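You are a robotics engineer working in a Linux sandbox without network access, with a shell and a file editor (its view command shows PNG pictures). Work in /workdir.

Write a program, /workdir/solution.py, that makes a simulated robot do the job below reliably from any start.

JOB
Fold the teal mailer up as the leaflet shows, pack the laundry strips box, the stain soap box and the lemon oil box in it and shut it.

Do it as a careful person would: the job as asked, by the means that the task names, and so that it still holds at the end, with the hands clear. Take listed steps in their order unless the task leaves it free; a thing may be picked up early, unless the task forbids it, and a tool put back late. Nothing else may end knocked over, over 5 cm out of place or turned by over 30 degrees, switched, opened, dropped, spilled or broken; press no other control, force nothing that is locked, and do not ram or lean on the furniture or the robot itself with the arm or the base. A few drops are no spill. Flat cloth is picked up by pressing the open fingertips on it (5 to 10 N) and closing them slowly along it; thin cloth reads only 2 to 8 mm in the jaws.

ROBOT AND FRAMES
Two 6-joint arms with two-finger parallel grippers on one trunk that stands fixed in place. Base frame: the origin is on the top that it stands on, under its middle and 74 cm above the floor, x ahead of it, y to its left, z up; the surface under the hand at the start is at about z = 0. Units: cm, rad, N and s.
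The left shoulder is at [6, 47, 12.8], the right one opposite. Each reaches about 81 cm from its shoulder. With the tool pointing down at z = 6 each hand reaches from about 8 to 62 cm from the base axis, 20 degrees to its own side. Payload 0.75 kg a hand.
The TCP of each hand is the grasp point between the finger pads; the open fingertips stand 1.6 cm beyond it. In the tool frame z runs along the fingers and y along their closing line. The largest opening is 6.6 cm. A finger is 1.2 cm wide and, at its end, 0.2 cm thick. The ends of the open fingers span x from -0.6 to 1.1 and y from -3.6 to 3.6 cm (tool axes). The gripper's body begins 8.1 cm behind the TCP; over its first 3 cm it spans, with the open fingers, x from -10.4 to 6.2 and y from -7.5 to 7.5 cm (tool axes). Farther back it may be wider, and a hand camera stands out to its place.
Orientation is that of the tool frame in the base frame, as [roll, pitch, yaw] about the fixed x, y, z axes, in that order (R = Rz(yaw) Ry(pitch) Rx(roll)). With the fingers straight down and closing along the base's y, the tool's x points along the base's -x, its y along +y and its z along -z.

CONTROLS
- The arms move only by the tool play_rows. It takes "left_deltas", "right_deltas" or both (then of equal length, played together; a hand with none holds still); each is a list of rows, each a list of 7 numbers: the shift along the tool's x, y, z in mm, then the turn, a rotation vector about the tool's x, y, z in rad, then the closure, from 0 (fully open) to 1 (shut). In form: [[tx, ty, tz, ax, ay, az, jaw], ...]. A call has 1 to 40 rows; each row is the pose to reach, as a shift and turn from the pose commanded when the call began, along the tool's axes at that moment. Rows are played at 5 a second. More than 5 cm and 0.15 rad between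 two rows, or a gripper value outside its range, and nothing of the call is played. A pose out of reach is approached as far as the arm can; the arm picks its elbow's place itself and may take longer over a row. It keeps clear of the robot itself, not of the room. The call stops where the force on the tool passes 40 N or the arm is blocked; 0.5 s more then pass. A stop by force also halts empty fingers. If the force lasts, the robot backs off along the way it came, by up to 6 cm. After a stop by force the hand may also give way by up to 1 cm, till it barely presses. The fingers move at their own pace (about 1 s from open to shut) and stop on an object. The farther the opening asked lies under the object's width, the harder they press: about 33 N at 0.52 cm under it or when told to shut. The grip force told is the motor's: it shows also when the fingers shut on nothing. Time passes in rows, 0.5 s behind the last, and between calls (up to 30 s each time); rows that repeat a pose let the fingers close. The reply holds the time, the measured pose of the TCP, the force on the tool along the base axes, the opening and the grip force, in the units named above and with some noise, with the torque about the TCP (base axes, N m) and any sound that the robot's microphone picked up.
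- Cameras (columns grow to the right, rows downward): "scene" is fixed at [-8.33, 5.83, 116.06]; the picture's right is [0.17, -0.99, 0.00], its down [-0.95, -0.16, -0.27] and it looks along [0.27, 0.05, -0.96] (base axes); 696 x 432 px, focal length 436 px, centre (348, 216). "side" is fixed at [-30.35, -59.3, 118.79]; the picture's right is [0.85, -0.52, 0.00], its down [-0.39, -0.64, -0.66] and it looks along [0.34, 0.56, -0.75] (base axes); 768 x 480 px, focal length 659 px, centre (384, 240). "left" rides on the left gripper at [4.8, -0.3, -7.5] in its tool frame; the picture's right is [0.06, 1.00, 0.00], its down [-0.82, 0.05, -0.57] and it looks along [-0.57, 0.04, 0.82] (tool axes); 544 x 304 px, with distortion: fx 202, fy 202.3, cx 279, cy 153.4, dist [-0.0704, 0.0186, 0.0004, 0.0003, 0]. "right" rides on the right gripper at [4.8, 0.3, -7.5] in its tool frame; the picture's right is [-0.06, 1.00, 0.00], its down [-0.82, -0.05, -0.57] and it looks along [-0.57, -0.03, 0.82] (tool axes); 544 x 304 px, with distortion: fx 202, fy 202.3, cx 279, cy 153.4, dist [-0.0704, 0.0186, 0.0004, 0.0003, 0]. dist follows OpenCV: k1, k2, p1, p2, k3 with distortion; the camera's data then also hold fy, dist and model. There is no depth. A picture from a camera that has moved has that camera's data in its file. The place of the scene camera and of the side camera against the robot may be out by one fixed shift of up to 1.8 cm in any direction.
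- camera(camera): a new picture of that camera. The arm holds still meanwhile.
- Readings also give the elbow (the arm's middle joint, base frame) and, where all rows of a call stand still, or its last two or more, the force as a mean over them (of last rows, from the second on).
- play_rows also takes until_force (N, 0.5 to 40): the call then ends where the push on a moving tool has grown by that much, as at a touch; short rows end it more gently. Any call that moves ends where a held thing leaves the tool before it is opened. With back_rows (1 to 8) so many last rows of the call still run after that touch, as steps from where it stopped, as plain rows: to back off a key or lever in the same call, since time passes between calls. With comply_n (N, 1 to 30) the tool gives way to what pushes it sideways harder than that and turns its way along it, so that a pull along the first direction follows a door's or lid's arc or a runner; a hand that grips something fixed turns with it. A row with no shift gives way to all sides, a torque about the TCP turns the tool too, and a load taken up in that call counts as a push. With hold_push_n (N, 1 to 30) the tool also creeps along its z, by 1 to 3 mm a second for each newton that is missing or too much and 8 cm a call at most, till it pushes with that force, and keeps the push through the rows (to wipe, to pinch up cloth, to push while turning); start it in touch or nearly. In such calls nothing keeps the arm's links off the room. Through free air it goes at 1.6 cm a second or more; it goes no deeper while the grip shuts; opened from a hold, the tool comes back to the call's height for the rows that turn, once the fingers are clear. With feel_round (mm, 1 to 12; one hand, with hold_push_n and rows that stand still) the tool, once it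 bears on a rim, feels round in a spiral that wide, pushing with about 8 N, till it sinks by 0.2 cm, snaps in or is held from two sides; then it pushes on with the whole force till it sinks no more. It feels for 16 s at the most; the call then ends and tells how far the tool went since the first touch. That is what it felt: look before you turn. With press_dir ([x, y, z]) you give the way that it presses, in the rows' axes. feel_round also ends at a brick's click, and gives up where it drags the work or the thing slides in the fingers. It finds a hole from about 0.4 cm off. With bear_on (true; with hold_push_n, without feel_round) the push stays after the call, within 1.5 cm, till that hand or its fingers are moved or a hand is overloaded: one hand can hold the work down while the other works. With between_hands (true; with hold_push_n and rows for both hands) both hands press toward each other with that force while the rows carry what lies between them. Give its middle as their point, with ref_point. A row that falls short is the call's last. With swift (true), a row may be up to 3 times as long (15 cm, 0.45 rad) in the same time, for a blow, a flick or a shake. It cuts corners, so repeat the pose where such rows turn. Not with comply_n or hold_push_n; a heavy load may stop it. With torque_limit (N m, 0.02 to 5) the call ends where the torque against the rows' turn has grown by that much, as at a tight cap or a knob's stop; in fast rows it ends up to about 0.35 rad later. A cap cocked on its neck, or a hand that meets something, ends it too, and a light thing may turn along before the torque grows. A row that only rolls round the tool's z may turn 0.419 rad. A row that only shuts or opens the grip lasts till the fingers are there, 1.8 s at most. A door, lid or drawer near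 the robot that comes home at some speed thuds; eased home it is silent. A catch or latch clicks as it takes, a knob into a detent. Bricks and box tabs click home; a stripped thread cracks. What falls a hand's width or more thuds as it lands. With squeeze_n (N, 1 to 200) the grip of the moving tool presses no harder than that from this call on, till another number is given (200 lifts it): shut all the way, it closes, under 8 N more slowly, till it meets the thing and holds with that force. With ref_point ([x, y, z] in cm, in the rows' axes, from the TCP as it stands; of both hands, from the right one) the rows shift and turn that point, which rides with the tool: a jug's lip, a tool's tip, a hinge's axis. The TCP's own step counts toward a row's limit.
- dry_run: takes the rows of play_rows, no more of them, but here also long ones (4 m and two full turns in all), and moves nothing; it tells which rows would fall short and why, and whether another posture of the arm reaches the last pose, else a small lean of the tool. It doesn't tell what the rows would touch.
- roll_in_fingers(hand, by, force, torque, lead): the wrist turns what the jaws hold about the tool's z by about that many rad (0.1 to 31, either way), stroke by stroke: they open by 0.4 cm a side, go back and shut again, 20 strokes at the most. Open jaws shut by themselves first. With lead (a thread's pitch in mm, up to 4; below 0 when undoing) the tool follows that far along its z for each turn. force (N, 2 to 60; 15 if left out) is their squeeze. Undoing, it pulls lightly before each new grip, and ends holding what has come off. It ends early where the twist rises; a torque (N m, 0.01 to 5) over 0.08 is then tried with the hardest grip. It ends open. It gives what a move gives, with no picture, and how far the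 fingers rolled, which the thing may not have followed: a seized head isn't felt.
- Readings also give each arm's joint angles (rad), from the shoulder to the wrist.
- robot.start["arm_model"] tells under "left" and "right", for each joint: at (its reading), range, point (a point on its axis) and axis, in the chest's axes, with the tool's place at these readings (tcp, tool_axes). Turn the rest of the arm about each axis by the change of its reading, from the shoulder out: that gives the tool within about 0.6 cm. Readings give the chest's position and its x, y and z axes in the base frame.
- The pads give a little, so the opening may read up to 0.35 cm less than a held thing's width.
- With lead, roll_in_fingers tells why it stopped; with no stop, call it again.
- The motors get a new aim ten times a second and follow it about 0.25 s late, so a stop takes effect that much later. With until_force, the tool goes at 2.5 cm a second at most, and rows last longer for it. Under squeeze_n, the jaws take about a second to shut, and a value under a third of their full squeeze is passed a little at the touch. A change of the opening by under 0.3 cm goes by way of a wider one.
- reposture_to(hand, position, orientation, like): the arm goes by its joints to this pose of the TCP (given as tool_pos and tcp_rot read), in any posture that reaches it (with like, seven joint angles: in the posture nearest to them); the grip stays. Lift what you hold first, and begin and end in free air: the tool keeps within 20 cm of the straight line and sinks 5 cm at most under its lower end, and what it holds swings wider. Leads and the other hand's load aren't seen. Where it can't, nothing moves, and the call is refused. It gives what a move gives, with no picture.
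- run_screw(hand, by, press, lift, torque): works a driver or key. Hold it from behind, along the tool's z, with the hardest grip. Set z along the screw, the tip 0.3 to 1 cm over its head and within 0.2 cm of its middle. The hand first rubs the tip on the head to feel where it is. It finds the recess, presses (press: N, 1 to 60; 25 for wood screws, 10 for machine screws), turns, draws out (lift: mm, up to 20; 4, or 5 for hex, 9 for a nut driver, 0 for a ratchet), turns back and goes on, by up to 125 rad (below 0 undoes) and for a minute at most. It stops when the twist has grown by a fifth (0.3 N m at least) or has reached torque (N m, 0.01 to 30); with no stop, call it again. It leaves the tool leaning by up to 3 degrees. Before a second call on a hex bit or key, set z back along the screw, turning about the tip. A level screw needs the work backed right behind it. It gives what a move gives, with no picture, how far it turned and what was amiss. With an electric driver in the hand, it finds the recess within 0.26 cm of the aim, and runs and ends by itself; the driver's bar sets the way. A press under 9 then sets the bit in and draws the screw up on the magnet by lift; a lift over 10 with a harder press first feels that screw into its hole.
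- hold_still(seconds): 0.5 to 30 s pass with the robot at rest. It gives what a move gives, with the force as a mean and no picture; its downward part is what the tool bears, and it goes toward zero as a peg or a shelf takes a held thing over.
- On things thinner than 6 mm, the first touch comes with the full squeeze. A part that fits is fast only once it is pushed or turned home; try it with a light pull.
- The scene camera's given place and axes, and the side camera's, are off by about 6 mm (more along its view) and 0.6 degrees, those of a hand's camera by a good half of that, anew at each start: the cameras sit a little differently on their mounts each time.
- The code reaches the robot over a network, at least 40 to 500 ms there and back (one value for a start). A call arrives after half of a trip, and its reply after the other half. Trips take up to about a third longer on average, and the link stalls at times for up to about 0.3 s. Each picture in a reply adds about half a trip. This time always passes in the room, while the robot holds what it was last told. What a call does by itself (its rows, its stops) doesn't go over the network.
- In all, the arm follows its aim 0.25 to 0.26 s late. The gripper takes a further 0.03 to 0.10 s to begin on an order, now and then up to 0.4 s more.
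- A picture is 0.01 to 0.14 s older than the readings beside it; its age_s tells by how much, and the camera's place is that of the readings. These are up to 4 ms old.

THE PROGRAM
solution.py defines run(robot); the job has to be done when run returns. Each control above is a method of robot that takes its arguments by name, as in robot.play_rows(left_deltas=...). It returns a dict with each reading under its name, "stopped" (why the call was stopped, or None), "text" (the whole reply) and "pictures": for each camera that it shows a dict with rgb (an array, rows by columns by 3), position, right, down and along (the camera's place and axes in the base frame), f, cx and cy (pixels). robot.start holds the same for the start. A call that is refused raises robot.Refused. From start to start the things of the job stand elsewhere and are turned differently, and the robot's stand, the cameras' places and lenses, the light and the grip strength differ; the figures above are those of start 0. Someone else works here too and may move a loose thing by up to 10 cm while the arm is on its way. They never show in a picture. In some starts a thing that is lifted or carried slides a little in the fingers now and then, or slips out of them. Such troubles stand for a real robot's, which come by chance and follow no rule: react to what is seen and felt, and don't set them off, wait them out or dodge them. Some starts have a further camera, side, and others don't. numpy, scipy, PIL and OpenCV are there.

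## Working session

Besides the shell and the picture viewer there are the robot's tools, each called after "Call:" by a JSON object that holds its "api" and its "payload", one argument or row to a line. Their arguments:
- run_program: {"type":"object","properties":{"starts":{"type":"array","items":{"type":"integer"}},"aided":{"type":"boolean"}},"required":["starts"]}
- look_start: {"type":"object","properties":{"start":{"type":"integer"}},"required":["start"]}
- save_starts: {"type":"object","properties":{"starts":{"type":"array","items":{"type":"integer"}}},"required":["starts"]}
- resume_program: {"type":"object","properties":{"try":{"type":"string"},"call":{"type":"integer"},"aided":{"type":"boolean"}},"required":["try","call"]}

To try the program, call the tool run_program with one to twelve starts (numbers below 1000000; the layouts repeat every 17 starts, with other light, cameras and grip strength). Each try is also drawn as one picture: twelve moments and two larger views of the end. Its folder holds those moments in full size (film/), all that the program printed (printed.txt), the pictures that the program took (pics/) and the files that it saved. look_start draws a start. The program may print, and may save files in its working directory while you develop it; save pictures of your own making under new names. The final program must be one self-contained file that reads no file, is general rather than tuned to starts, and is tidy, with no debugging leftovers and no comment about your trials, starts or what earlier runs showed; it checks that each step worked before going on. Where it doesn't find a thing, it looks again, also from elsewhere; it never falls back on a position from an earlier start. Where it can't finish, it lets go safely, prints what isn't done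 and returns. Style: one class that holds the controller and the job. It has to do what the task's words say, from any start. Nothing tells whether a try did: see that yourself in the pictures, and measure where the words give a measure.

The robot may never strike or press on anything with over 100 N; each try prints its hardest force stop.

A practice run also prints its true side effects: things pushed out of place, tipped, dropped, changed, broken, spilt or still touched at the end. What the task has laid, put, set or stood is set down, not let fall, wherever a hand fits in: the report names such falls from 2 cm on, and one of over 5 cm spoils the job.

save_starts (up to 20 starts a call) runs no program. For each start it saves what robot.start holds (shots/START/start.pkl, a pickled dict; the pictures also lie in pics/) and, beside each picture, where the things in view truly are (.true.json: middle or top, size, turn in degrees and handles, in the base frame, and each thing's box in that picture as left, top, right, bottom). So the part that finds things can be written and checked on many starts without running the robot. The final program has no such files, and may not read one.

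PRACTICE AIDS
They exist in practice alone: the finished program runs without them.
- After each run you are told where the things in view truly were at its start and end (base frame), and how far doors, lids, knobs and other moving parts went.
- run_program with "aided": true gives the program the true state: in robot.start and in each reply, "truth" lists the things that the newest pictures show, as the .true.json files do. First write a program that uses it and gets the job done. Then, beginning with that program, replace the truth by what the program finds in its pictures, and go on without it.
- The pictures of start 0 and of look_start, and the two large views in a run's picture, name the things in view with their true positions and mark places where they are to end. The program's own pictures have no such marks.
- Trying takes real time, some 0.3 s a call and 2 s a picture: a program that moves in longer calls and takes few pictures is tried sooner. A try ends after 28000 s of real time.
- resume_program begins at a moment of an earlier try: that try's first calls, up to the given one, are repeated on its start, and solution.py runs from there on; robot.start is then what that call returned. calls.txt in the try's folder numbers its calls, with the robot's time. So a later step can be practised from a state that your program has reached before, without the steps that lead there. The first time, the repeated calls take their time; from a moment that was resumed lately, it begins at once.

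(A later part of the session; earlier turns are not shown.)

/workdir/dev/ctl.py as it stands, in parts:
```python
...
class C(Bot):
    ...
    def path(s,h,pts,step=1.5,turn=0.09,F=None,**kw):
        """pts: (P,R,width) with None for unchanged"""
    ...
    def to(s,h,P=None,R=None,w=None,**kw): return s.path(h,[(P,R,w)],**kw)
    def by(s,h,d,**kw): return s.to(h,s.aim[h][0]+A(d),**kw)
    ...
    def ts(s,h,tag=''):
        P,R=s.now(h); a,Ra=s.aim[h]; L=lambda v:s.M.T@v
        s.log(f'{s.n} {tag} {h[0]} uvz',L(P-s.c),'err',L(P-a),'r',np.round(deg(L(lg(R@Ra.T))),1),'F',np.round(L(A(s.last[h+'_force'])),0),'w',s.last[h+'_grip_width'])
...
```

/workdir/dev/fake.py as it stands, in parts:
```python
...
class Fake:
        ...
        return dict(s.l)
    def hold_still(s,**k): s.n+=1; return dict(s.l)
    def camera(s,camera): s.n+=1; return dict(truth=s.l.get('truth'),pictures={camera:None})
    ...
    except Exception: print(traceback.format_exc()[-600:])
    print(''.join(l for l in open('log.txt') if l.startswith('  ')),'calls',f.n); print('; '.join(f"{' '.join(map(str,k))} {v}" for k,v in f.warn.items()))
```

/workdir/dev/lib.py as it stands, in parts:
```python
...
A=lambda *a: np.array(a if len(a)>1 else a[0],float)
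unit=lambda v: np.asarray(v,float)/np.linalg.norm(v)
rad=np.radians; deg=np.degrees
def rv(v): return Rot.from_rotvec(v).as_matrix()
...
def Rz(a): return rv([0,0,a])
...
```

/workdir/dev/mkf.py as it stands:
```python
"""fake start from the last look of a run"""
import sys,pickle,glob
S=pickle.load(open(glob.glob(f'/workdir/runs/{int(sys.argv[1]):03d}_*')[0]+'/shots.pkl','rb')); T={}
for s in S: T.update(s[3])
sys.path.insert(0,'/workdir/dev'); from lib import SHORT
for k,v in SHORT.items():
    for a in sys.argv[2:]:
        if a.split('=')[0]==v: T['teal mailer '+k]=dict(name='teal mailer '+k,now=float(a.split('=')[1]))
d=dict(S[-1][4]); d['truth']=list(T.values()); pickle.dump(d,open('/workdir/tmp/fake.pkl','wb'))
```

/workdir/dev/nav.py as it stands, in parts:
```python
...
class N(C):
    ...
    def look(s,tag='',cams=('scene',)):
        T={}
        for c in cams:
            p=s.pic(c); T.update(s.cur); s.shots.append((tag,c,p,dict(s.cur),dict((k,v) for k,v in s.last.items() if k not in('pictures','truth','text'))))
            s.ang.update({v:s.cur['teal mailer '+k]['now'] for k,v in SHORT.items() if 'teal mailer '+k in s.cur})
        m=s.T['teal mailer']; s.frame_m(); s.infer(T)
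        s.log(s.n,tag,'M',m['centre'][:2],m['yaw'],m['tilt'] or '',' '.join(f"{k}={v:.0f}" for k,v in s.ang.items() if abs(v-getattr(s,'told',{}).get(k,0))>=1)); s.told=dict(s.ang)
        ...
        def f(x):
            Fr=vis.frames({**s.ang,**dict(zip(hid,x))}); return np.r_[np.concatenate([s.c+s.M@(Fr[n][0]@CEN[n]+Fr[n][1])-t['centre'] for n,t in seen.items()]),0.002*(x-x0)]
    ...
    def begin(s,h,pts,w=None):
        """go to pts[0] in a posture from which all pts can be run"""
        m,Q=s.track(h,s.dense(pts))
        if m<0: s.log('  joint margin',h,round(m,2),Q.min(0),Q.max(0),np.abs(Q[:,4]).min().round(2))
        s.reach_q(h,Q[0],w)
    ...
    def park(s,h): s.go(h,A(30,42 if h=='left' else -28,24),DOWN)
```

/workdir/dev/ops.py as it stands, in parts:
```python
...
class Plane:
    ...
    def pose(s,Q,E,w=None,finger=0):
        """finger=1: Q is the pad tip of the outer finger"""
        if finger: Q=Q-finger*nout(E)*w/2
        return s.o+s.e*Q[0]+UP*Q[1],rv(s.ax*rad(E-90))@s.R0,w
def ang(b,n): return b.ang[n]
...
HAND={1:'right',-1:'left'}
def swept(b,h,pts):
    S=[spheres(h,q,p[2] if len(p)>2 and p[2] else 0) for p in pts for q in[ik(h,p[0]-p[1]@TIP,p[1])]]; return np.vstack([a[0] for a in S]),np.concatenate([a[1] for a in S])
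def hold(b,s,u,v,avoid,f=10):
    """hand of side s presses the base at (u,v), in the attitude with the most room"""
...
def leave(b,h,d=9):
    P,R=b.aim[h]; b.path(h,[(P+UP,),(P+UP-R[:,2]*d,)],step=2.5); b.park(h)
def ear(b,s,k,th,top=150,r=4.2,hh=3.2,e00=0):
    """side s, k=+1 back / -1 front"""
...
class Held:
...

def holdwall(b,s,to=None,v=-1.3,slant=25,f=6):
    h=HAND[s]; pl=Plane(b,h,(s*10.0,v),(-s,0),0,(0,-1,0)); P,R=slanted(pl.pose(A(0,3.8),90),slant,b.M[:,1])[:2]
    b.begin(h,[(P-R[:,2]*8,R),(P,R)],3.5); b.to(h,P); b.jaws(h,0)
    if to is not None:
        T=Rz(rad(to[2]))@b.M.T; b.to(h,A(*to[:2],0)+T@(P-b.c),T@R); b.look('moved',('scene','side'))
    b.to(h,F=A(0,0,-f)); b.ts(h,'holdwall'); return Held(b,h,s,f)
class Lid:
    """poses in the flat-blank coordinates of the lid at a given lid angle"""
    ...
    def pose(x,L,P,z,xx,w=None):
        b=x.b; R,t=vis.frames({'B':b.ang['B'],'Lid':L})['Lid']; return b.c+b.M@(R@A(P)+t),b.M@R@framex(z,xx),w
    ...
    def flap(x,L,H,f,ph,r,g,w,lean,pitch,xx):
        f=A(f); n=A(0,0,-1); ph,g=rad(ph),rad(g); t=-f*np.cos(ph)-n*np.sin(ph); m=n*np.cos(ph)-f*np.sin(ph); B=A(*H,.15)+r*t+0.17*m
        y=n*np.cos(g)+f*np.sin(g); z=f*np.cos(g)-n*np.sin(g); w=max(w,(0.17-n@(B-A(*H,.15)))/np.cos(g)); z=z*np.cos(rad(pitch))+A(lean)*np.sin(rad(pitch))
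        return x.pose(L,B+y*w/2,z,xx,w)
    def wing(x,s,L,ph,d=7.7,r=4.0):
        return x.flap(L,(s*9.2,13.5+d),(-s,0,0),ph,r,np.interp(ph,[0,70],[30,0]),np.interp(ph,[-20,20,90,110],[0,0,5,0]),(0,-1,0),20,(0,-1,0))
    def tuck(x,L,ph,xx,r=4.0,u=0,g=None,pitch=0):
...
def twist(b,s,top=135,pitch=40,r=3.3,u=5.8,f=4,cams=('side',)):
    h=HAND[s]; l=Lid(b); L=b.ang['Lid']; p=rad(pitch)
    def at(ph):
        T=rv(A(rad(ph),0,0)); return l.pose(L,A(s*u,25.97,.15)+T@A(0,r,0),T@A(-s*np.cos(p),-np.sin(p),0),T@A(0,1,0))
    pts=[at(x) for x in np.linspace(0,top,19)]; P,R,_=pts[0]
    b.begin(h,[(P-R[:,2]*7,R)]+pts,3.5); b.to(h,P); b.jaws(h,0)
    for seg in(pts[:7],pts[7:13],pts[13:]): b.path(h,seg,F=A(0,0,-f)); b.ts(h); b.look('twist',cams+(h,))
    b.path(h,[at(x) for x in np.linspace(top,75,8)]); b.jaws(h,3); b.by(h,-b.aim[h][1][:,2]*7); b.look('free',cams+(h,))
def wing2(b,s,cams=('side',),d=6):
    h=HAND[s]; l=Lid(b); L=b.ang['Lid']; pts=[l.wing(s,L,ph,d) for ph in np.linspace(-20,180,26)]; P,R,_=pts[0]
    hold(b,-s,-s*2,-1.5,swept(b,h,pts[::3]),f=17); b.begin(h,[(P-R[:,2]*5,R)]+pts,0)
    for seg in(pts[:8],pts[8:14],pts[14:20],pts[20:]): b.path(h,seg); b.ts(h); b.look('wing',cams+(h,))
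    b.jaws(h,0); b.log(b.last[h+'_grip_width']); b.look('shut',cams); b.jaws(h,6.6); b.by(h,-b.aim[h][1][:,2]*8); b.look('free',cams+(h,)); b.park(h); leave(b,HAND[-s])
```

Call:
{"api": "resume_program", "payload": {
  "try": "043_start2",
  "call": 375,
  "aided": true
}}

```text
start 2: the program ran to its end; ended at 537 s after 66 calls; force stops 1, the hardest at 40 N; side effects: none; picture: runs/045_start2/film.png
truly, at the start (base frame, cm): teal mailer middle [10.8, 20.3, 0.2], turned -111.0 degrees; laundry strips box middle [27.7, -22.1, 1.7], turned -76.0 degrees; teal mailer inside top [11.2, 20.2, 0.3], turned -111.0 degrees; stain soap box middle [18.9, -24.3, 1.8], turned -76.0 degrees; lemon oil box middle [10.7, -26.4, 1.8], turned -76.0 degrees; teal mailer tuck flap middle [38.0, 9.8, 0.2], turned to -0.0 degrees (shut 90.0, open 0.0); teal mailer lid middle [29.2, 13.2, 0.2], turned to -0.0 degrees (shut 90.0, open 0.0); teal mailer right lid wing middle [25.0, 2.1, 0.2], turned to 0.0 degrees (shut 90.0, open 0.0); teal mailer left lid wing middle [33.6, 24.2, 0.2], turned to 0.0 degrees (shut 90.0, open 0.0); teal mailer back wall middle [20.1, 16.7, 0.2], turned to -0.0 degrees (shut 90.0, open 0.0); small black board middle [19.2, -24.3, 0.5], turned -76.0 degrees; teal mailer right back ear middle [15.3, 4.8, 0.2], turned to 0.0 degrees (shut 90.0, open 0.0); teal mailer left back ear middle [24.6, 28.8, 0.2], turned to 0.0 degrees (shut 90.0, open 0.0); teal mailer right outer wall middle [5.8, 7.4, 0.2], turned to 0.0 degrees (shut 90.0, open 0.0); teal mailer left outer wall middle [15.9, 33.3, 0.2], turned to 0.0 degrees (shut 90.0, open 0.0); teal mailer right wall top middle [4.4, 3.8, 0.2], turned to 0.0 degrees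 (shut 90.0, open 0.0)
truly, at the end (base frame, cm): teal mailer middle [47.9, 15.2, 0.2], turned -59.0 degrees; laundry strips box middle [27.7, -22.2, 1.7], turned -76.0 degrees; teal mailer inside top [48.3, 15.4, 0.3], turned -59.0 degrees; stain soap box middle [18.9, -24.4, 1.8], turned -76.0 degrees; lemon oil box middle [10.7, -26.5, 1.8], turned -76.0 degrees; teal mailer left lid wing middle [44.8, 27.2, 12.5], turned to 1.3 degrees (shut 90.0, open 0.0); small black board middle [19.2, -24.3, 0.5], turned -76.0 degrees; teal mailer left wall top middle [42.7, 23.8, 7.2], turned to 91.2 degrees (shut 90.0, open 0.0); orange t-shirt middle [33.6, 62.3, 3.1]; teal mailer left outer wall middle [42.6, 24.1, 3.7], turned to 89.6 degrees (shut 90.0, open 0.0); teal mailer left inner wall middle [42.9, 23.5, 3.7], turned to 88.2 degrees (shut 90.0, open 0.0); teal mailer tuck flap middle [46.8, 14.5, 20.5], turned to -2.4 degrees (shut 90.0, open 0.0); teal mailer lid middle [51.0, 17.0, 12.5], turned to 36.8 degrees (shut 90.0, open 0.0); leaflet middle [60.3, 60.6, 13.3], turned -85.0 degrees; teal mailer front wall middle [42.1, 11.7, 3.7], turned to 84.7 degrees (shut 90.0, open 0.0); teal mailer back wall middle [53.6, 18.6, 3.7], turned to 85.6 degrees (shut 90.0, open 0.0)
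truly, parts that move: teal mailer tuck flap turns from 90 (shut) to 0 (open) degrees: -0 at the start, -17 to 42.6 on the way, -2.4 at the end; teal mailer lid turns from 90 (shut) to 0 (open) degrees: -0 at the start, -0.8 to 65.4 on the way, 36.8 at the end; teal mailer right lid wing turns from 90 (shut) to 0 (open) degrees: 0 at the start, -7.1 to 0.8 on the way, -1 at the end; teal mailer left lid wing turns from 90 (shut) to 0 (open) degrees: 0 at the start, -12.2 to 9.7 on the way, 1.3 at the end; teal mailer back wall turns from 90 (shut) to 0 (open) degrees: -0 at the start, -0 to 90 on the way, 85.6 at the end; teal mailer right back ear turns from 90 (shut) to 0 (open) degrees: 0 at the start, 0 to 89.6 on the way, 89.6 at the end; teal mailer left back ear turns from 90 (shut) to 0 (open) degrees: 0 at the start, 0 to 0 on the way, 0 at the end; teal mailer right outer wall turns from 90 (shut) to 0 (open) degrees: 0 at the start, 0 to 89.7 on the way, 89.6 at the end
```

```bash
cd /workdir; python dev/view.py -n 6 -w 250 -s 55 -k side -c "[31,6,12]"
```

```text
/workdir/runs/045_start2
2 start M [32.3, 17.1] -88.0  Li=99 Lt=81 Lo=90 F=85 B=90 eLF=90
9 moved M [28.9, 6.1] -88.0  eRF=90 eRB=90 Ro=90 Rt=82 Ri=97 eLB=90
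10 holdwall l uvz [-9.9  -1.31  3.54] err [-0.   -0.11 -0.26] r [-0.3  0.3  0.1] F [-2. -2.  2.] w 0.83
16 at M [28.8, 6.1] -88.0  Lid=0
  joint margin left -0.16 [-1.03 -0.29  1.79 -3.06 -1.83 -1.85] [-0.43  0.46  2.58  0.13  1.18  1.01] 0.06
21  l uvz [-5.83  4.04 21.7 ] err [-0.03 -0.2  -0.36] r [-0.6  0.2  0. ] F [2. 2. 3.] w 0.18
23 twist M [30.8, 6.1] -89.0  Li=98 Lid=12 Tk=31
   24 left hand out of reach, approached as far as the arm can row 3 (row 3: the arm can't take that pose from this posture; short by 1.2 cm and 0.052 rad)
24  l uvz [-5.98  1.   21.06] err [-0.09 -0.16  1.32] r [-40.7   1.    0.2] F [3. 1. 5.] w 0.18
26 twist M [31.1, 6.3] -88.0  Lid=17
27  l uvz [-6.78  1.28 18.05] err [-1.1  -0.63  0.65] r [-42.2   1.5   2.6] F [ 0. -2.  4.] w 0.19
29 twist M [39.6, 7.6] -89.0 11 Lid=37 Tk=43 wL=-3 wR=-2
   30 left hand out of reach, approached as far as the arm can row 21 (row 21: joint 6 at its end (1 is at the shoulder); short by 0.6 cm and 0.087 rad)
   32 left hand out of reach, approached as far as the arm can row 2 (row 2: joint 6 at its end (1 is at the shoulder); short by 1.5 cm and 0.017 rad)
34 free M [49.2, 10.6] -86.0 1 Li=88 Lt=91 Lid=58 Tk=1 wL=-6 Rt=91 wR=-7
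37 at M [48.7, 11.2] -87.0  Lid=37 wL=-3 wR=-4
  hold -0.9 (32, 30, 100)
  STOPPED 41 play_rows stopped in row 4 (right hand): force at 40 N  [array([0.88, 0.97, 0.67, 0.16, 0.88, 2.14])]
41 hold r uvz [ 1.56 -0.03  5.39] err [0. 0. 0.] r [0. 0. 0.] F [-3.  4.  2.] w 0.0
44  l uvz [-13.13   2.85  12.51] err [-0.9   0.85  1.07] r [ 1.2 -0.7  1.5] F [-3.  5.  5.] w 2.42
46 wing M [50.4, 16.2] -76.0  B=85 Lid=60 wL=1 Ri=89 wR=-1
47  l uvz [-7.46  3.51 13.3 ] err [-2.58  3.04  2.25] r [ 1.4 -2.   4.8] F [-13.   0.  18.] w 4.39
49 wing M [50.8, 15.5] -71.0  Lid=62 wL=9
50  l uvz [-5.47  4.2  12.65] err [-2.91  4.16  1.47] r [ 0.8 -1.4  5.8] F [-17.   1.  14.] w 3.13
52 wing M [51.3, 14.7] -68.0  
53  l uvz [-3.99  3.54 12.25] err [-2.26  2.9   0.19] r [-0.7  0.2  3.8] F [-17.  -3.   8.] w 0.25
55 wing M [52.4, 13.2] -65.0  
0.0
57 shut M [52.5, 13.1] -65.0  
61 free M [47.3, 16.3] -58.0  Lid=46 Tk=-2 wL=2
66 at M [47.9, 15.2] -59.0  Lid=37
Traceback (most recent call last):
  File "solution.py", line 6, in run
    try: exp.go(b)
         ~~~~~~^^^
  File "/workdir/dev/exp.py", line 6, in go
    wing2(b,1)
    ~~~~~^^^^^
  File "/workdir/dev/ops.py", line 238, in wing2
    hold(b,-s,-s*2,-1.5,swept(b,h,pts[::3]),f=17); b.begin(h,[(P-R[:,2]*5,R)]+pts,0)
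                        ~~~~~^^^^^^^^^^^^^^
  File "/workdir/dev/ops.py", line 21, in swept
    S=[spheres(h,q,p[2] if len(p)>2 and p[2] else 0) for p in pts for q in[ik(h,p[0]-p[1]@TIP,p[1])]]; return np.vstack([a[0] for a in S]),np.concatenate([a[1] for a in S])
       ~~~~~~~^^^^^^^^^^^^^^^^^^^^^^^^^^^^^^^^^^^^^^
  File "/workdir/dev/nav.py", line 14, in spheres
    ax,pt,P,R=axes_points(h,q); S=[P+HULL[:,:3]@R.T,np.linspace(pt[3],pt[2],7)[1:]]; r=[HULL[:,3],np.full(6,3.8)]
              ~~~~~~~~~~~^^^^^
  File "/workdir/dev/lib.py", line 139, in axes_points
    F0=Rz(q[0]); s=SH[h]; e=s+L1*(F0@rv([0,q[1]+E0,0]))[:,2]; F=F0@rv([0,q[1]+q[2],0]); w=e+L2*F[:,2]
          ~^^^
TypeError: 'NoneType' object is not subscriptable
```

View /workdir/tmp/v.png

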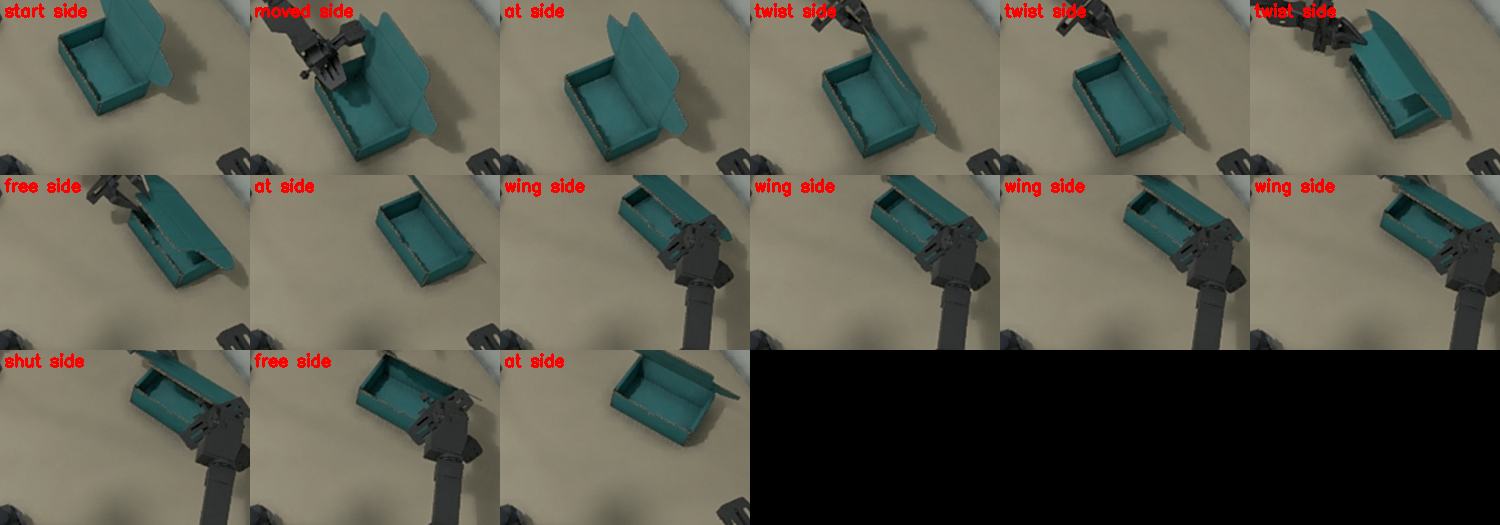

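```bash
cd /workdir; python - <<'E'
s=open('dev/ops.py').read()
s=s.replace("def holdwall(b,s,to=None,v=-1.3,slant=25,f=6):","def holdwall(b,s,to=None,v=-1.3,slant=25,f=6,z=3.8):").replace("pl.pose(A(0,3.8),90)","pl.pose(A(0,z),90)")
s+='''
def corner(b,L,T,xx,a=3.2,c=3.2,w=None,rot=0):
    """straddle the lid/tuck corner; rot turns the hand about the lid finger, lifting the other one"""
    H=A(0,25.97,.15); t=rad(T); PA=H+A(0,-a,-.17); PB=H+c*A(0,np.cos(t),np.sin(t))+.17*A(0,np.sin(t),-np.cos(t)); y=rv(A(-rad(rot),0,0))@unit(PB-PA); w=w or np.linalg.norm(PB-PA)
    return Lid(b).pose(L,PA+y*w/2,np.cross((1,0,0),y),xx,w)
def shut(b,h,xx=(-1,0,0),cams=('side',),T1=135):
    L0,T0=b.ang['Lid'],b.ang['Tk']; P,R,_=corner(b,L0,T0,xx); p0=[(P-R[:,2]*6,R,6.6),(P,R,6.6),corner(b,L0,T0,xx)]
    p1=[corner(b,L0+(T-T0)/(T1-T0)*10,T,xx) for T in np.linspace(T0,T1,10)]; p2=[corner(b,L,T1,xx) for L in np.linspace(L0+10,74,14)]
    p3=[corner(b,74+k*6,T1,xx,w=2.8+3.8*min(1,2*k),rot=45*k) for k in np.linspace(0,1,8)]; p4=[corner(b,L,T1,xx,w=6.6,rot=45+(L-80)*1.5) for L in np.linspace(80,92,6)]
    b.begin(h,p0+p1+p2+p3+p4,6.6)
    for seg in(p0,p1,p2[:5],p2[5:10],p2[10:],p3,p4): b.path(h,seg); b.ts(h); b.look('shut',cams+(h,))
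    b.to(h,F=A(0,0,-12)); b.ts(h); b.look('press',cams); b.by(h,UP*6); b.look('free',cams+(h,))
'''
open('dev/ops.py','w').write(s)
s=open('dev/fake.py').read()
s=s.replace("    def hold_still","""    def place(s,c,yaw):
        m=next(t for t in s.l['truth'] if t['name']=='teal mailer'); m['centre']=[*c,.2]; m['yaw']=yaw; s.c,s.M=A(*c,0),Rz(rad(yaw))
    def hold_still""")
s=s.replace("for k,v in f.warn.items()))","for k,v in f.warn.items() if k[-1] in('q','table','clear') or v[1]>4))")
open('dev/fake.py','w').write(s)
s=open('dev/ops.py').read()
s=s.replace("b.to(h,A(*to[:2],0)+T@(P-b.c),T@R); b.look","b.to(h,A(*to[:2],0)+T@(P-b.c),T@R); type(b.r).__name__=='Fake' and b.r.place(to[:2],to[2]); b.look")
open('dev/ops.py','w').write(s)
E
cat > dev/exp.py <<'E'
from ops import *
def go(b):
    b.look('start',('side','scene')); b.ang.update(eRF=90,eRB=90,Ro=90,Rt=84,Ri=96,Lo=90,Lt=80,Li=100,B=90,F=88,eLF=90,eLB=90,Lid=0)
    held=holdwall(b,1,(35,17,-90),v=0.5,slant=45,z=4.3)
    twist(b,-1,f=0); b.park('left'); b.look('at',('side','scene')); b.to('right',held.P+A(-6,-9,0)); held.P=b.aim['right'][0]; type(b.r).__name__=='Fake' and b.r.place((29,8),-90); held(); b.look('at',('side','scene'))
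    wing2(b,-1); b.look('at',('side','scene'))
    wing2(b,1)
    b.look('end',('side','scene'))
E
python dev/mkf.py 43; python dev/fake.py
```

```text
  hold 1.3 (8, 30, 40)
  tight transit right -0.2
  tight transit right -0.2
  hold 1.4 (0, 0, 340)
  tight transit left -0.5
  tight transit left -0.5
 calls 101
43 right table -0.9; 43 right Ro (-0.2, 16); 43 right Rt (-0.4, 16); 43 right Ri (-0.4, 16); 75 left table -0.3
```

Call:
{"api": "resume_program", "payload": {
  "try": "043_start2",
  "call": 375,
  "aided": true
}}

```text
start 2: the program ran to its end; ended at 542 s after 69 calls; force stops 0; side effects: none; picture: runs/046_start2/film.png
truly, at the start (base frame, cm): teal mailer middle [10.8, 20.3, 0.2], turned -111.0 degrees; laundry strips box middle [27.7, -22.1, 1.7], turned -76.0 degrees; teal mailer inside top [11.2, 20.2, 0.3], turned -111.0 degrees; stain soap box middle [18.9, -24.3, 1.8], turned -76.0 degrees; lemon oil box middle [10.7, -26.4, 1.8], turned -76.0 degrees; teal mailer tuck flap middle [38.0, 9.8, 0.2], turned to -0.0 degrees (shut 90.0, open 0.0); teal mailer lid middle [29.2, 13.2, 0.2], turned to -0.0 degrees (shut 90.0, open 0.0); teal mailer right lid wing middle [25.0, 2.1, 0.2], turned to 0.0 degrees (shut 90.0, open 0.0); teal mailer left lid wing middle [33.6, 24.2, 0.2], turned to 0.0 degrees (shut 90.0, open 0.0); teal mailer back wall middle [20.1, 16.7, 0.2], turned to -0.0 degrees (shut 90.0, open 0.0); small black board middle [19.2, -24.3, 0.5], turned -76.0 degrees; teal mailer right back ear middle [15.3, 4.8, 0.2], turned to 0.0 degrees (shut 90.0, open 0.0); teal mailer left back ear middle [24.6, 28.8, 0.2], turned to 0.0 degrees (shut 90.0, open 0.0); teal mailer right outer wall middle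 [5.8, 7.4, 0.2], turned to 0.0 degrees (shut 90.0, open 0.0); teal mailer left outer wall middle [15.9, 33.3, 0.2], turned to 0.0 degrees (shut 90.0, open 0.0); teal mailer right wall top middle [4.4, 3.8, 0.2], turned to 0.0 degrees (shut 90.0, open 0.0)
truly, at the end (base frame, cm): teal mailer middle [29.1, 10.0, 0.2], turned -68.0 degrees; laundry strips box middle [27.7, -22.2, 1.7], turned -76.0 degrees; teal mailer inside top [29.5, 10.1, 0.3], turned -68.0 degrees; stain soap box middle [18.9, -24.4, 1.8], turned -76.0 degrees; lemon oil box middle [10.7, -26.5, 1.8], turned -76.0 degrees; teal mailer left lid wing middle [29.2, 22.4, 13.5], turned to 30.4 degrees (shut 90.0, open 0.0); small black board middle [19.2, -24.3, 0.5], turned -76.0 degrees; teal mailer left wall top middle [25.4, 19.3, 7.3], turned to 85.4 degrees (shut 90.0, open 0.0); orange t-shirt middle [33.6, 62.3, 3.1]; teal mailer tuck flap middle [31.8, 11.1, 21.3], turned to 57.0 degrees (shut 90.0, open 0.0); teal mailer left outer wall middle [25.3, 19.6, 3.7], turned to 89.6 degrees (shut 90.0, open 0.0); teal mailer left inner wall middle [25.6, 19.0, 3.8], turned to 94.0 degrees (shut 90.0, open 0.0); teal mailer lid middle [34.7, 12.2, 13.5], turned to 1.7 degrees (shut 90.0, open 0.0); teal mailer right lid wing middle [39.0, 1.2, 13.5], turned to 0.5 degrees (shut 90.0, open 0.0); teal mailer right wall top middle [32.8, 0.7, 7.3], turned to 84.1 degrees (shut 90.0, open 0.0); teal mailer right front ear middle [29.2, -0.7, 3.8], turned to 89.5 degrees (shut 90.0, open 0.0)
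truly, parts that move: teal mailer tuck flap turns from 90 (shut) to 0 (open) degrees: -0 at the start, -0.6 to 132.6 on the way, 57 at the end; teal mailer lid turns from 90 (shut) to 0 (open) degrees: -0 at the start, -0.8 to 16.6 on the way, 1.7 at the end; teal mailer right lid wing turns from 90 (shut) to 0 (open) degrees: 0 at the start, 0 to 0.5 on the way, 0.5 at the end; teal mailer left lid wing turns from 90 (shut) to 0 (open) degrees: 0 at the start, 0 to 62.8 on the way, 30.4 at the end; teal mailer back wall turns from 90 (shut) to 0 (open) degrees: -0 at the start, -0 to 91.1 on the way, 91.1 at the end; teal mailer right back ear turns from 90 (shut) to 0 (open) degrees: 0 at the start, 0 to 89.7 on the way, 89.6 at the end; teal mailer left back ear turns from 90 (shut) to 0 (open) degrees: 0 at the start, 0 to 0 on the way, 0 at the end; teal mailer right outer wall turns from 90 (shut) to 0 (open) degrees: 0 at the start, 0 to 90.1 on the way, 89.6 at the end
```

```bash
cd /workdir; python dev/view.py -n 6 -w 250 -s 55 -k side -c "[32,11,12]"
```

```text
/workdir/runs/046_start2
2 start M [32.3, 17.1] -88.0  Li=99 Lt=81 Lo=90 F=85 B=90 eLF=90
9 moved M [34.8, 16.9] -90.0  eRF=90 eRB=90 Ro=90 Rt=82 Ri=98 eLB=90
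10 holdwall r uvz [9.84 0.64 4.26] err [-0.06 -0.06 -0.04] r [ 0.2 -0.1 -0.1] F [ 5. -3.  8.] w 0.84
15  l uvz [-5.65  4.35 22.42] err [0.15 0.04 0.33] r [-0.6 -0.6  0.5] F [-2.  1.  3.] w 0.2
17 twist M [35.0, 17.0] -91.0  Lid=1 Tk=40
18  l uvz [-5.75  3.1  20.27] err [0.   0.09 0.5 ] r [ 0.6 -0.5 -0.1] F [-1. -1.  6.] w 0.16
20 twist M [35.0, 17.0] -91.0  Tk=87
21  l uvz [-5.9   3.82 17.89] err [-0.13 -0.11  0.47] r [ 1.  -0.6  0.2] F [-1. -3.  8.] w 0.16
23 twist M [35.0, 17.0] -91.0  Tk=133
28 free M [35.0, 17.0] -91.0  Lid=-0 Tk=70
31 at M [35.0, 17.0] -91.0  Lt=78 Lo=88
38 at M [28.9, 7.9] -90.0  Lt=81 Lo=90
  hold 0.5 (16, 30, 100)
  tight transit right -0.2
43 hold r uvz [ 2.19 -1.54  0.21] err [ 0.19 -0.04 -0.34] r [ 0.2 -0.5  0.1] F [ 1. -1. 22.] w 0.0
46  l uvz [-12.45   5.75  13.35] err [-0.22  0.26  0.09] r [ 0.3 -0.3  0.1] F [-1.  5. -1.] w 2.44
48 wing M [28.7, 11.4] -79.0  Lid=3 Rt=84 Ri=96
49  l uvz [-5.82  7.31 13.36] err [-0.61  1.17  0.08] r [ 0.7 -0.   1.5] F [-9.  0.  3.] w 4.48
51 wing M [28.5, 11.5] -78.0  B=91 Lid=17 Tk=68 wL=10
52  l uvz [-3.88  9.44 13.6 ] err [-2.03  3.47  0.33] r [ 1.6 -0.6  4.7] F [-19.   6.   6.] w 3.12
54 wing M [29.7, 10.9] -85.0 1 Lid=15 Tk=62 wL=28
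55  l uvz [-2.51  7.02 13.26] err [-0.82  1.14  0.01] r [0.3 0.1 1.7] F [-8. -1.  3.] w 0.3
57 wing M [29.6, 10.9] -84.0  Li=95 Lt=84 Lid=13 wL=57
0.0
59 shut M [29.5, 10.9] -84.0  wL=63
63 free M [27.8, 11.5] -74.0  Lt=85 Lo=89 Lid=5 wL=30
69 at M [29.1, 10.0] -68.0  Li=94 Lid=2 Tk=57
Traceback (most recent call last):
  File "solution.py", line 6, in run
    try: exp.go(b)
         ~~~~~~^^^
  File "/workdir/dev/exp.py", line 7, in go
    wing2(b,1)
    ~~~~~^^^^^
  File "/workdir/dev/ops.py", line 238, in wing2
    hold(b,-s,-s*2,-1.5,swept(b,h,pts[::3]),f=17); b.begin(h,[(P-R[:,2]*5,R)]+pts,0)
                        ~~~~~^^^^^^^^^^^^^^
  File "/workdir/dev/ops.py", line 21, in swept
    S=[spheres(h,q,p[2] if len(p)>2 and p[2] else 0) for p in pts for q in[ik(h,p[0]-p[1]@TIP,p[1])]]; return np.vstack([a[0] for a in S]),np.concatenate([a[1] for a in S])
       ~~~~~~~^^^^^^^^^^^^^^^^^^^^^^^^^^^^^^^^^^^^^^
  File "/workdir/dev/nav.py", line 14, in spheres
    ax,pt,P,R=axes_points(h,q); S=[P+HULL[:,:3]@R.T,np.linspace(pt[3],pt[2],7)[1:]]; r=[HULL[:,3],np.full(6,3.8)]
              ~~~~~~~~~~~^^^^^
  File "/workdir/dev/lib.py", line 139, in axes_points
    F0=Rz(q[0]); s=SH[h]; e=s+L1*(F0@rv([0,q[1]+E0,0]))[:,2]; F=F0@rv([0,q[1]+q[2],0]); w=e+L2*F[:,2]
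          ~^^^
TypeError: 'NoneType' object is not subscriptable
```

View /workdir/tmp/v.png

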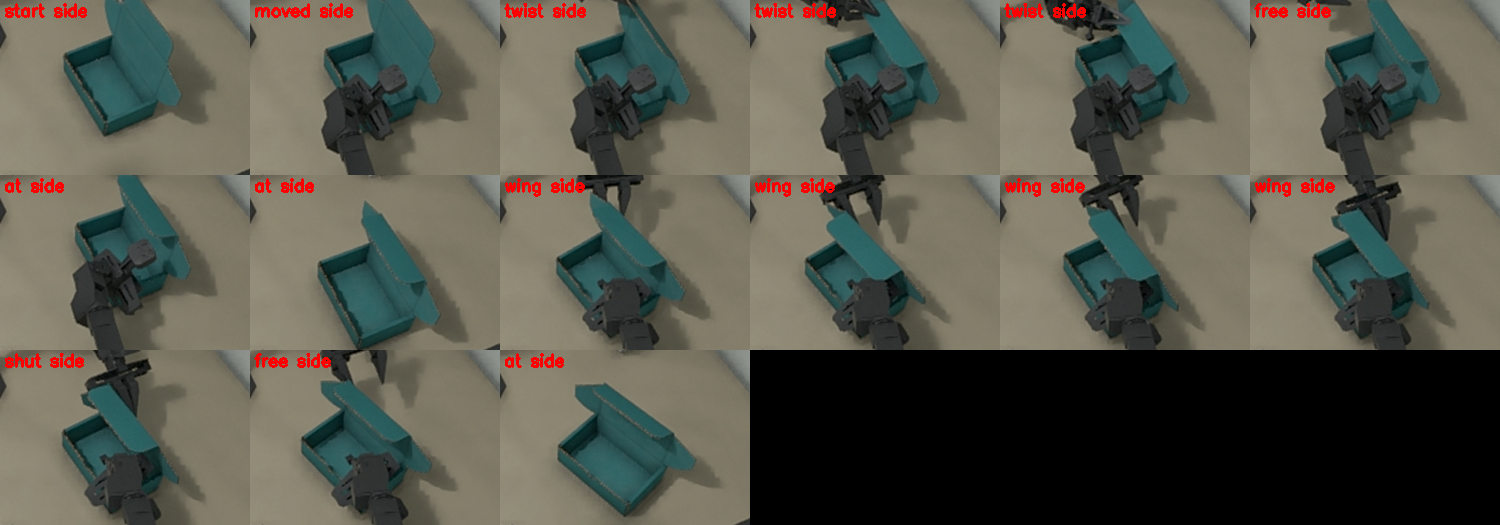

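```bash
cd /workdir; python - <<'E'
s=open('dev/ops.py').read()
s=s.replace("    hold(b,-s,-s*2,-1.5,swept(b,h,pts[::3]),f=17); b.begin(h,[(P-R[:,2]*5,R)]+pts,0)\n    for seg in(pts[:8]","    b.begin(h,[(P-R[:,2]*5,R)]+pts,0)\n    for seg in(pts[:8]").replace("b.park(h); leave(b,HAND[-s])\n","b.park(h)\n")
open('dev/ops.py','w').write(s)
E
cat > dev/exp.py <<'E'
from ops import *
def go(b):
    b.look('start',('side','scene')); b.ang.update(eRF=90,eRB=90,Ro=90,Rt=84,Ri=96,Lo=90,Lt=80,Li=100,B=90,F=88,eLF=90,eLB=90,Lid=0,Tk=70)
    held=Held(b,'right',1,10); b.to('right',F=A(0,0,-10))
    wing2(b,-1); held(); b.look('at',('side','scene'))
    held=holdwall(b,-1,(30,10,-90),v=0.5,slant=45,z=4.3,f=10)
    wing2(b,1); held()
    b.look('end',('side','scene'))
E
python - <<'E'
import sys,pickle
S=pickle.load(open('/workdir/runs/046_start2/shots.pkl','rb')); T={}
for s in S:
    T.update(s[3])
    if s[0]=='at' and s[1]=='scene' and abs(T['teal mailer']['centre'][0]-35)<.3 and T['teal mailer tuck flap']['now']>50: break
d=dict(s[4]); d['truth']=list(T.values()); pickle.dump(d,open('/workdir/tmp/fake.pkl','wb'))
E
python dev/fake.py
```

```text
 calls 69
```

Call:
{"api": "resume_program", "payload": {
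  "try": "046_start2",
  "call": 406,
  "aided": true
}}

```text
start 2: the program ran to its end; ended at 567 s after 68 calls; force stops 0; side effects: none; picture: runs/047_start2/film.png
truly, at the start (base frame, cm): teal mailer middle [10.8, 20.3, 0.2], turned -111.0 degrees; laundry strips box middle [27.7, -22.1, 1.7], turned -76.0 degrees; teal mailer inside top [11.2, 20.2, 0.3], turned -111.0 degrees; stain soap box middle [18.9, -24.3, 1.8], turned -76.0 degrees; lemon oil box middle [10.7, -26.4, 1.8], turned -76.0 degrees; teal mailer tuck flap middle [38.0, 9.8, 0.2], turned to -0.0 degrees (shut 90.0, open 0.0); teal mailer lid middle [29.2, 13.2, 0.2], turned to -0.0 degrees (shut 90.0, open 0.0); teal mailer right lid wing middle [25.0, 2.1, 0.2], turned to 0.0 degrees (shut 90.0, open 0.0); teal mailer left lid wing middle [33.6, 24.2, 0.2], turned to 0.0 degrees (shut 90.0, open 0.0); teal mailer back wall middle [20.1, 16.7, 0.2], turned to -0.0 degrees (shut 90.0, open 0.0); small black board middle [19.2, -24.3, 0.5], turned -76.0 degrees; teal mailer right back ear middle [15.3, 4.8, 0.2], turned to 0.0 degrees (shut 90.0, open 0.0); teal mailer left back ear middle [24.6, 28.8, 0.2], turned to 0.0 degrees (shut 90.0, open 0.0); teal mailer right outer wall middle [5.8, 7.4, 0.2], turned to 0.0 degrees (shut 90.0, open 0.0); teal mailer left outer wall middle [15.9, 33.3, 0.2], turned to 0.0 degrees (shut 90.0, open 0.0); teal mailer right wall top middle [4.4, 3.8, 0.2], turned to 0.0 degrees (shut 90.0, open 0.0)
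truly, at the end (base frame, cm): teal mailer middle [29.4, 9.9, 0.2], turned -92.0 degrees; laundry strips box middle [27.7, -22.2, 1.7], turned -76.0 degrees; teal mailer inside top [29.8, 9.9, 0.3], turned -92.0 degrees; stain soap box middle [18.9, -24.4, 1.8], turned -76.0 degrees; lemon oil box middle [10.7, -26.5, 1.8], turned -76.0 degrees; teal mailer left lid wing middle [33.1, 18.7, 13.4], turned to 95.0 degrees (shut 90.0, open 0.0); small black board middle [19.2, -24.3, 0.5], turned -76.0 degrees; teal mailer left wall top middle [29.8, 19.9, 7.3], turned to 81.7 degrees (shut 90.0, open 0.0); teal mailer right lid wing middle [34.2, -2.1, 13.5], turned to 14.5 degrees (shut 90.0, open 0.0); orange t-shirt middle [33.6, 62.3, 3.1]; teal mailer left outer wall middle [29.8, 20.2, 3.7], turned to 89.7 degrees (shut 90.0, open 0.0); teal mailer left inner wall middle [29.8, 19.5, 3.9], turned to 97.7 degrees (shut 90.0, open 0.0); teal mailer tuck flap middle [32.4, 9.8, 21.4], turned to 55.3 degrees (shut 90.0, open 0.0); teal mailer right wall top middle [29.0, -0.1, 7.3], turned to 82.1 degrees (shut 90.0, open 0.0); teal mailer lid middle [35.4, 9.6, 13.5], turned to 1.5 degrees (shut 90.0, open 0.0); teal mailer right outer wall middle [29.0, -0.5, 3.7], turned to 89.7 degrees (shut 90.0, open 0.0)
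truly, parts that move: teal mailer tuck flap turns from 90 (shut) to 0 (open) degrees: -0 at the start, -0.6 to 132.6 on the way, 55.3 at the end; teal mailer lid turns from 90 (shut) to 0 (open) degrees: -0 at the start, -2.4 to 9.5 on the way, 1.5 at the end; teal mailer right lid wing turns from 90 (shut) to 0 (open) degrees: 0 at the start, 0 to 34.3 on the way, 14.5 at the end; teal mailer left lid wing turns from 90 (shut) to 0 (open) degrees: 0 at the start, 0 to 172 on the way, 95 at the end; teal mailer back wall turns from 90 (shut) to 0 (open) degrees: -0 at the start, -0 to 91.1 on the way, 91.1 at the end; teal mailer right back ear turns from 90 (shut) to 0 (open) degrees: 0 at the start, 0 to 89.8 on the way, 89.8 at the end; teal mailer left back ear turns from 90 (shut) to 0 (open) degrees: 0 at the start, 0 to 0 on the way, 0 at the end; teal mailer right outer wall turns from 90 (shut) to 0 (open) degrees: 0 at the start, 0 to 90.3 on the way, 89.7 at the end
```

```bash
cd /workdir; python dev/view.py -n 6 -w 250 -s 55 -k side -c "[33,13,12]"
```

```text
/workdir/runs/047_start2
2 start M [35.0, 17.0] -91.0  Ri=98 Rt=82 Ro=90 Li=99 F=85 B=90 Tk=70 eRF=90 eRB=90 Lo=87 Lt=77
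7  l uvz [-12.92   5.83  13.29] err [-0.69  0.45  0.04] r [ 0.2 -0.1  1. ] F [-2.  6. -1.] w 2.4
9 wing M [34.9, 17.0] -90.0  Lid=6 Lo=90 Lt=81 eLF=90 eLB=90 wL=15
10  l uvz [-10.33   5.36  13.36] err [-0.63  0.36  0.11] r [ 0.2 -0.2  0.6] F [-4. -3.  0.] w 4.61
12 wing M [34.7, 17.0] -89.0  Lid=4 wL=76
13  l uvz [-6.66  5.57 13.22] err [-0.19  0.1  -0.03] r [-0.1 -0.1  0.3] F [-3. -5.  0.] w 3.29
15 wing M [34.8, 17.0] -90.0 1 Lid=-2 Tk=68 wL=135
16  l uvz [-5.4   6.82 13.29] err [-0.31  0.13  0.04] r [-0.3 -0.2  0.5] F [-4. -4.  1.] w 0.71
18 wing M [35.2, 17.0] -91.0 1 F=84 wL=172
0.71
20 shut M [35.2, 17.0] -91.0 1 
24 free M [35.2, 17.0] -91.0  wL=95
31 at M [35.1, 17.0] -91.0  
38 moved M [30.1, 10.1] -89.0  
39 holdwall l uvz [-9.88  0.55  4.19] err [ 0.01 -0.03 -0.11] r [-0.1 -0.1  0.5] F [-3. -1. 10.] w 0.85
42  r uvz [12.8   6.58 13.35] err [0.57 0.95 0.07] r [ 0.   0.3 -1.1] F [-1.  6. -2.] w 2.42
44 wing M [30.0, 10.1] -90.0  Lid=6 wR=10 Lo=88 Lt=77
45  r uvz [10.87  7.08 13.37] err [1.17 1.84 0.07] r [ 0.3  0.2 -2.2] F [ 8. -1.  2.] w 4.57
47 wing M [29.8, 10.1] -91.0 1 wR=34 Lo=87
48  r uvz [ 7.65  7.86 13.29] err [ 1.19  2.14 -0.  ] r [ 0.2 -0.  -2.5] F [ 9. -1.  2.] w 3.24
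50 wing M [29.8, 10.1] -91.0 1 B=91 Lid=8 Tk=58 wR=23 Lo=90 Lt=82
51  r uvz [ 5.48  8.1  13.32] err [0.52 0.97 0.07] r [-0.  0. -1.] F [ 6. -2.  3.] w 0.27
53 wing M [30.0, 10.1] -90.0 1 Lid=3 wR=26 Lt=83
0.0
55 shut M [30.0, 10.1] -90.0 1 
59 free M [28.9, 9.8] -95.0  Lid=2 Tk=55 wR=14 Lt=82
68 end M [29.4, 9.9] -92.0  Li=98
```

View /workdir/tmp/v.png

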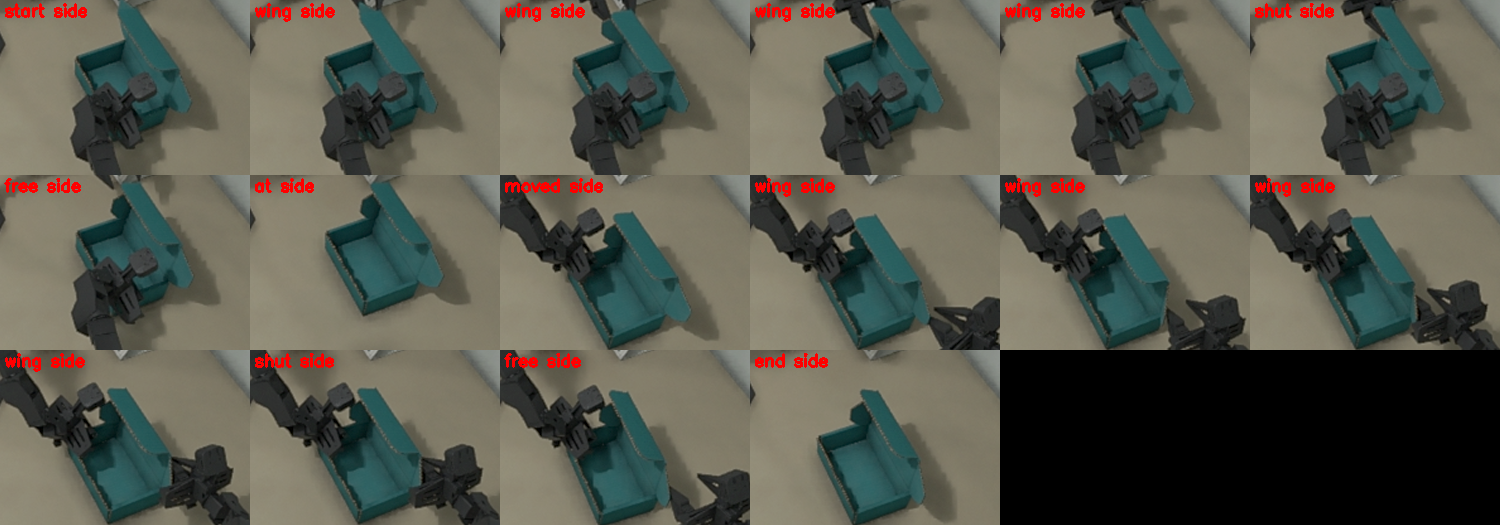

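```bash
cd /workdir; python - <<'E'
s=open('dev/ops.py').read()
s=s.replace("return x.flap(L,(s*9.2,13.5+d),(-s,0,0),ph,r,np.interp(ph,[0,70],[30,0]),np.interp(ph,[-20,20,90,110],[0,0,5,0]),(0,-1,0),20,(0,-1,0))",
"return x.flap(L+np.interp(ph,[0,25,70,120],[0,6,5,0]),(s*9.2,13.5+d),(-s,0,0),ph,np.interp(ph,[0,45,90,150],[3.4,4.4,4.6,4.2]),np.interp(ph,[10,80],[40,0]),np.interp(ph,[-20,20,90,110],[0,0,5.6,0]),(0,-1,0),20,(0,-1,0))")
open('dev/ops.py','w').write(s)
E
cat > dev/exp.py <<'E'
from ops import *
def go(b):
    b.look('start',('side','scene')); b.ang.update(eRF=90,eRB=90,Ro=90,Rt=84,Ri=96,Lo=90,Lt=80,Li=100,B=90,F=88,eLF=90,eLB=90,Lid=0,Tk=70,wL=95)
    held=holdwall(b,-1,(30,10,-100),v=0.0,slant=55,z=4.8,f=10)
    wing2(b,1); held()
    b.look('end',('side','scene'))
    shut(b,'left')
E
python - <<'E'
import sys,pickle
S=pickle.load(open('/workdir/runs/047_start2/shots.pkl','rb')); T={}
for s in S:
    T.update(s[3])
    if s[0]=='at' and s[1]=='scene': break
d=dict(s[4]); d['truth']=list(T.values()); pickle.dump(d,open('/workdir/tmp/fake.pkl','wb'))
E
python dev/fake.py; sed -i "s/shut(b,'left')/shut(b,'left',(1,0,0))/" dev/exp.py; python dev/fake.py
```

```text
 exp.go(b)
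         ~~~~~~^^^
  File "/workdir/dev/exp.py", line 7, in go
    shut(b,'left')
    ~~~~^^^^^^^^^^
  File "/workdir/dev/ops.py", line 250, in shut
    b.begin(h,p0+p1+p2+p3+p4,6.6)
    ~~~~~~~^^^^^^^^^^^^^^^^^^^^^^
  File "/workdir/dev/nav.py", line 82, in begin
    m,Q=s.track(h,s.dense(pts))
        ~~~~~~~^^^^^^^^^^^^^^^^
  File "/workdir/dev/nav.py", line 50, in track
    if Q[-1] is None: raise ValueError(f'{h} cannot reach {poses[len(Q)-1][0]}')
                      ^^^^^^^^^^^^^^^^^^^^^^^^^^^^^^^^^^^^^^^^^^^^^^^^^^^^^^^^^^
ValueError: left cannot reach [40.37  8.17 22.04]

 calls 37

    ~~~~~~^^^
  File "/workdir/dev/exp.py", line 7, in go
    shut(b,'left',(1,0,0))
    ~~~~^^^^^^^^^^^^^^^^^^
  File "/workdir/dev/ops.py", line 250, in shut
    b.begin(h,p0+p1+p2+p3+p4,6.6)
    ~~~~~~~^^^^^^^^^^^^^^^^^^^^^^
  File "/workdir/dev/nav.py", line 82, in begin
    m,Q=s.track(h,s.dense(pts))
        ~~~~~~~^^^^^^^^^^^^^^^^
  File "/workdir/dev/nav.py", line 50, in track
    if Q[-1] is None: raise ValueError(f'{h} cannot reach {poses[len(Q)-1][0]}')
                      ^^^^^^^^^^^^^^^^^^^^^^^^^^^^^^^^^^^^^^^^^^^^^^^^^^^^^^^^^^
ValueError: left cannot reach [40.37  8.17 22.04]

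 calls 37
```

```bash
cd /workdir; python - <<'E'
s=open('dev/ops.py').read()
s=s.replace("return Lid(b).pose(L,PA+y*w/2,np.cross((1,0,0),y),xx,w)","z=np.cross((1,0,0),y); return Lid(b).pose(L,PA+y*w/2,z*np.cos(rad(xx[1]))+A(1,0,0)*np.sin(rad(xx[1])),(xx[0],0,0),w)")
s=s.replace("def shut(b,h,xx=(-1,0,0)","def shut(b,h,xx=(-1,30)")
open('dev/ops.py','w').write(s)
E
for x in "(1,30)" "(-1,30)" "(1,45)"; do sed -i "s/shut(b,'left'.*/shut(b,'left',$x)/" dev/exp.py; echo $x; python dev/fake.py | tail -3; done
```

```text
(1,30)

 calls 37

(-1,30)

 calls 37

(1,45)
  joint margin left -0.05 [-1.02 -0.12  0.98 -3.03  0.26 -2.44] [-0.42  0.69  2.55 -0.86  1.95  0.98] 0.26
 calls 66
50 left Tk (-1.0, 13); 53 left q [-1.04 -0.04  2.57 -3.01  0.45  0.97]; 56 left q [-0.97 -0.1   2.47 -1.95  0.25 -0.29]
```

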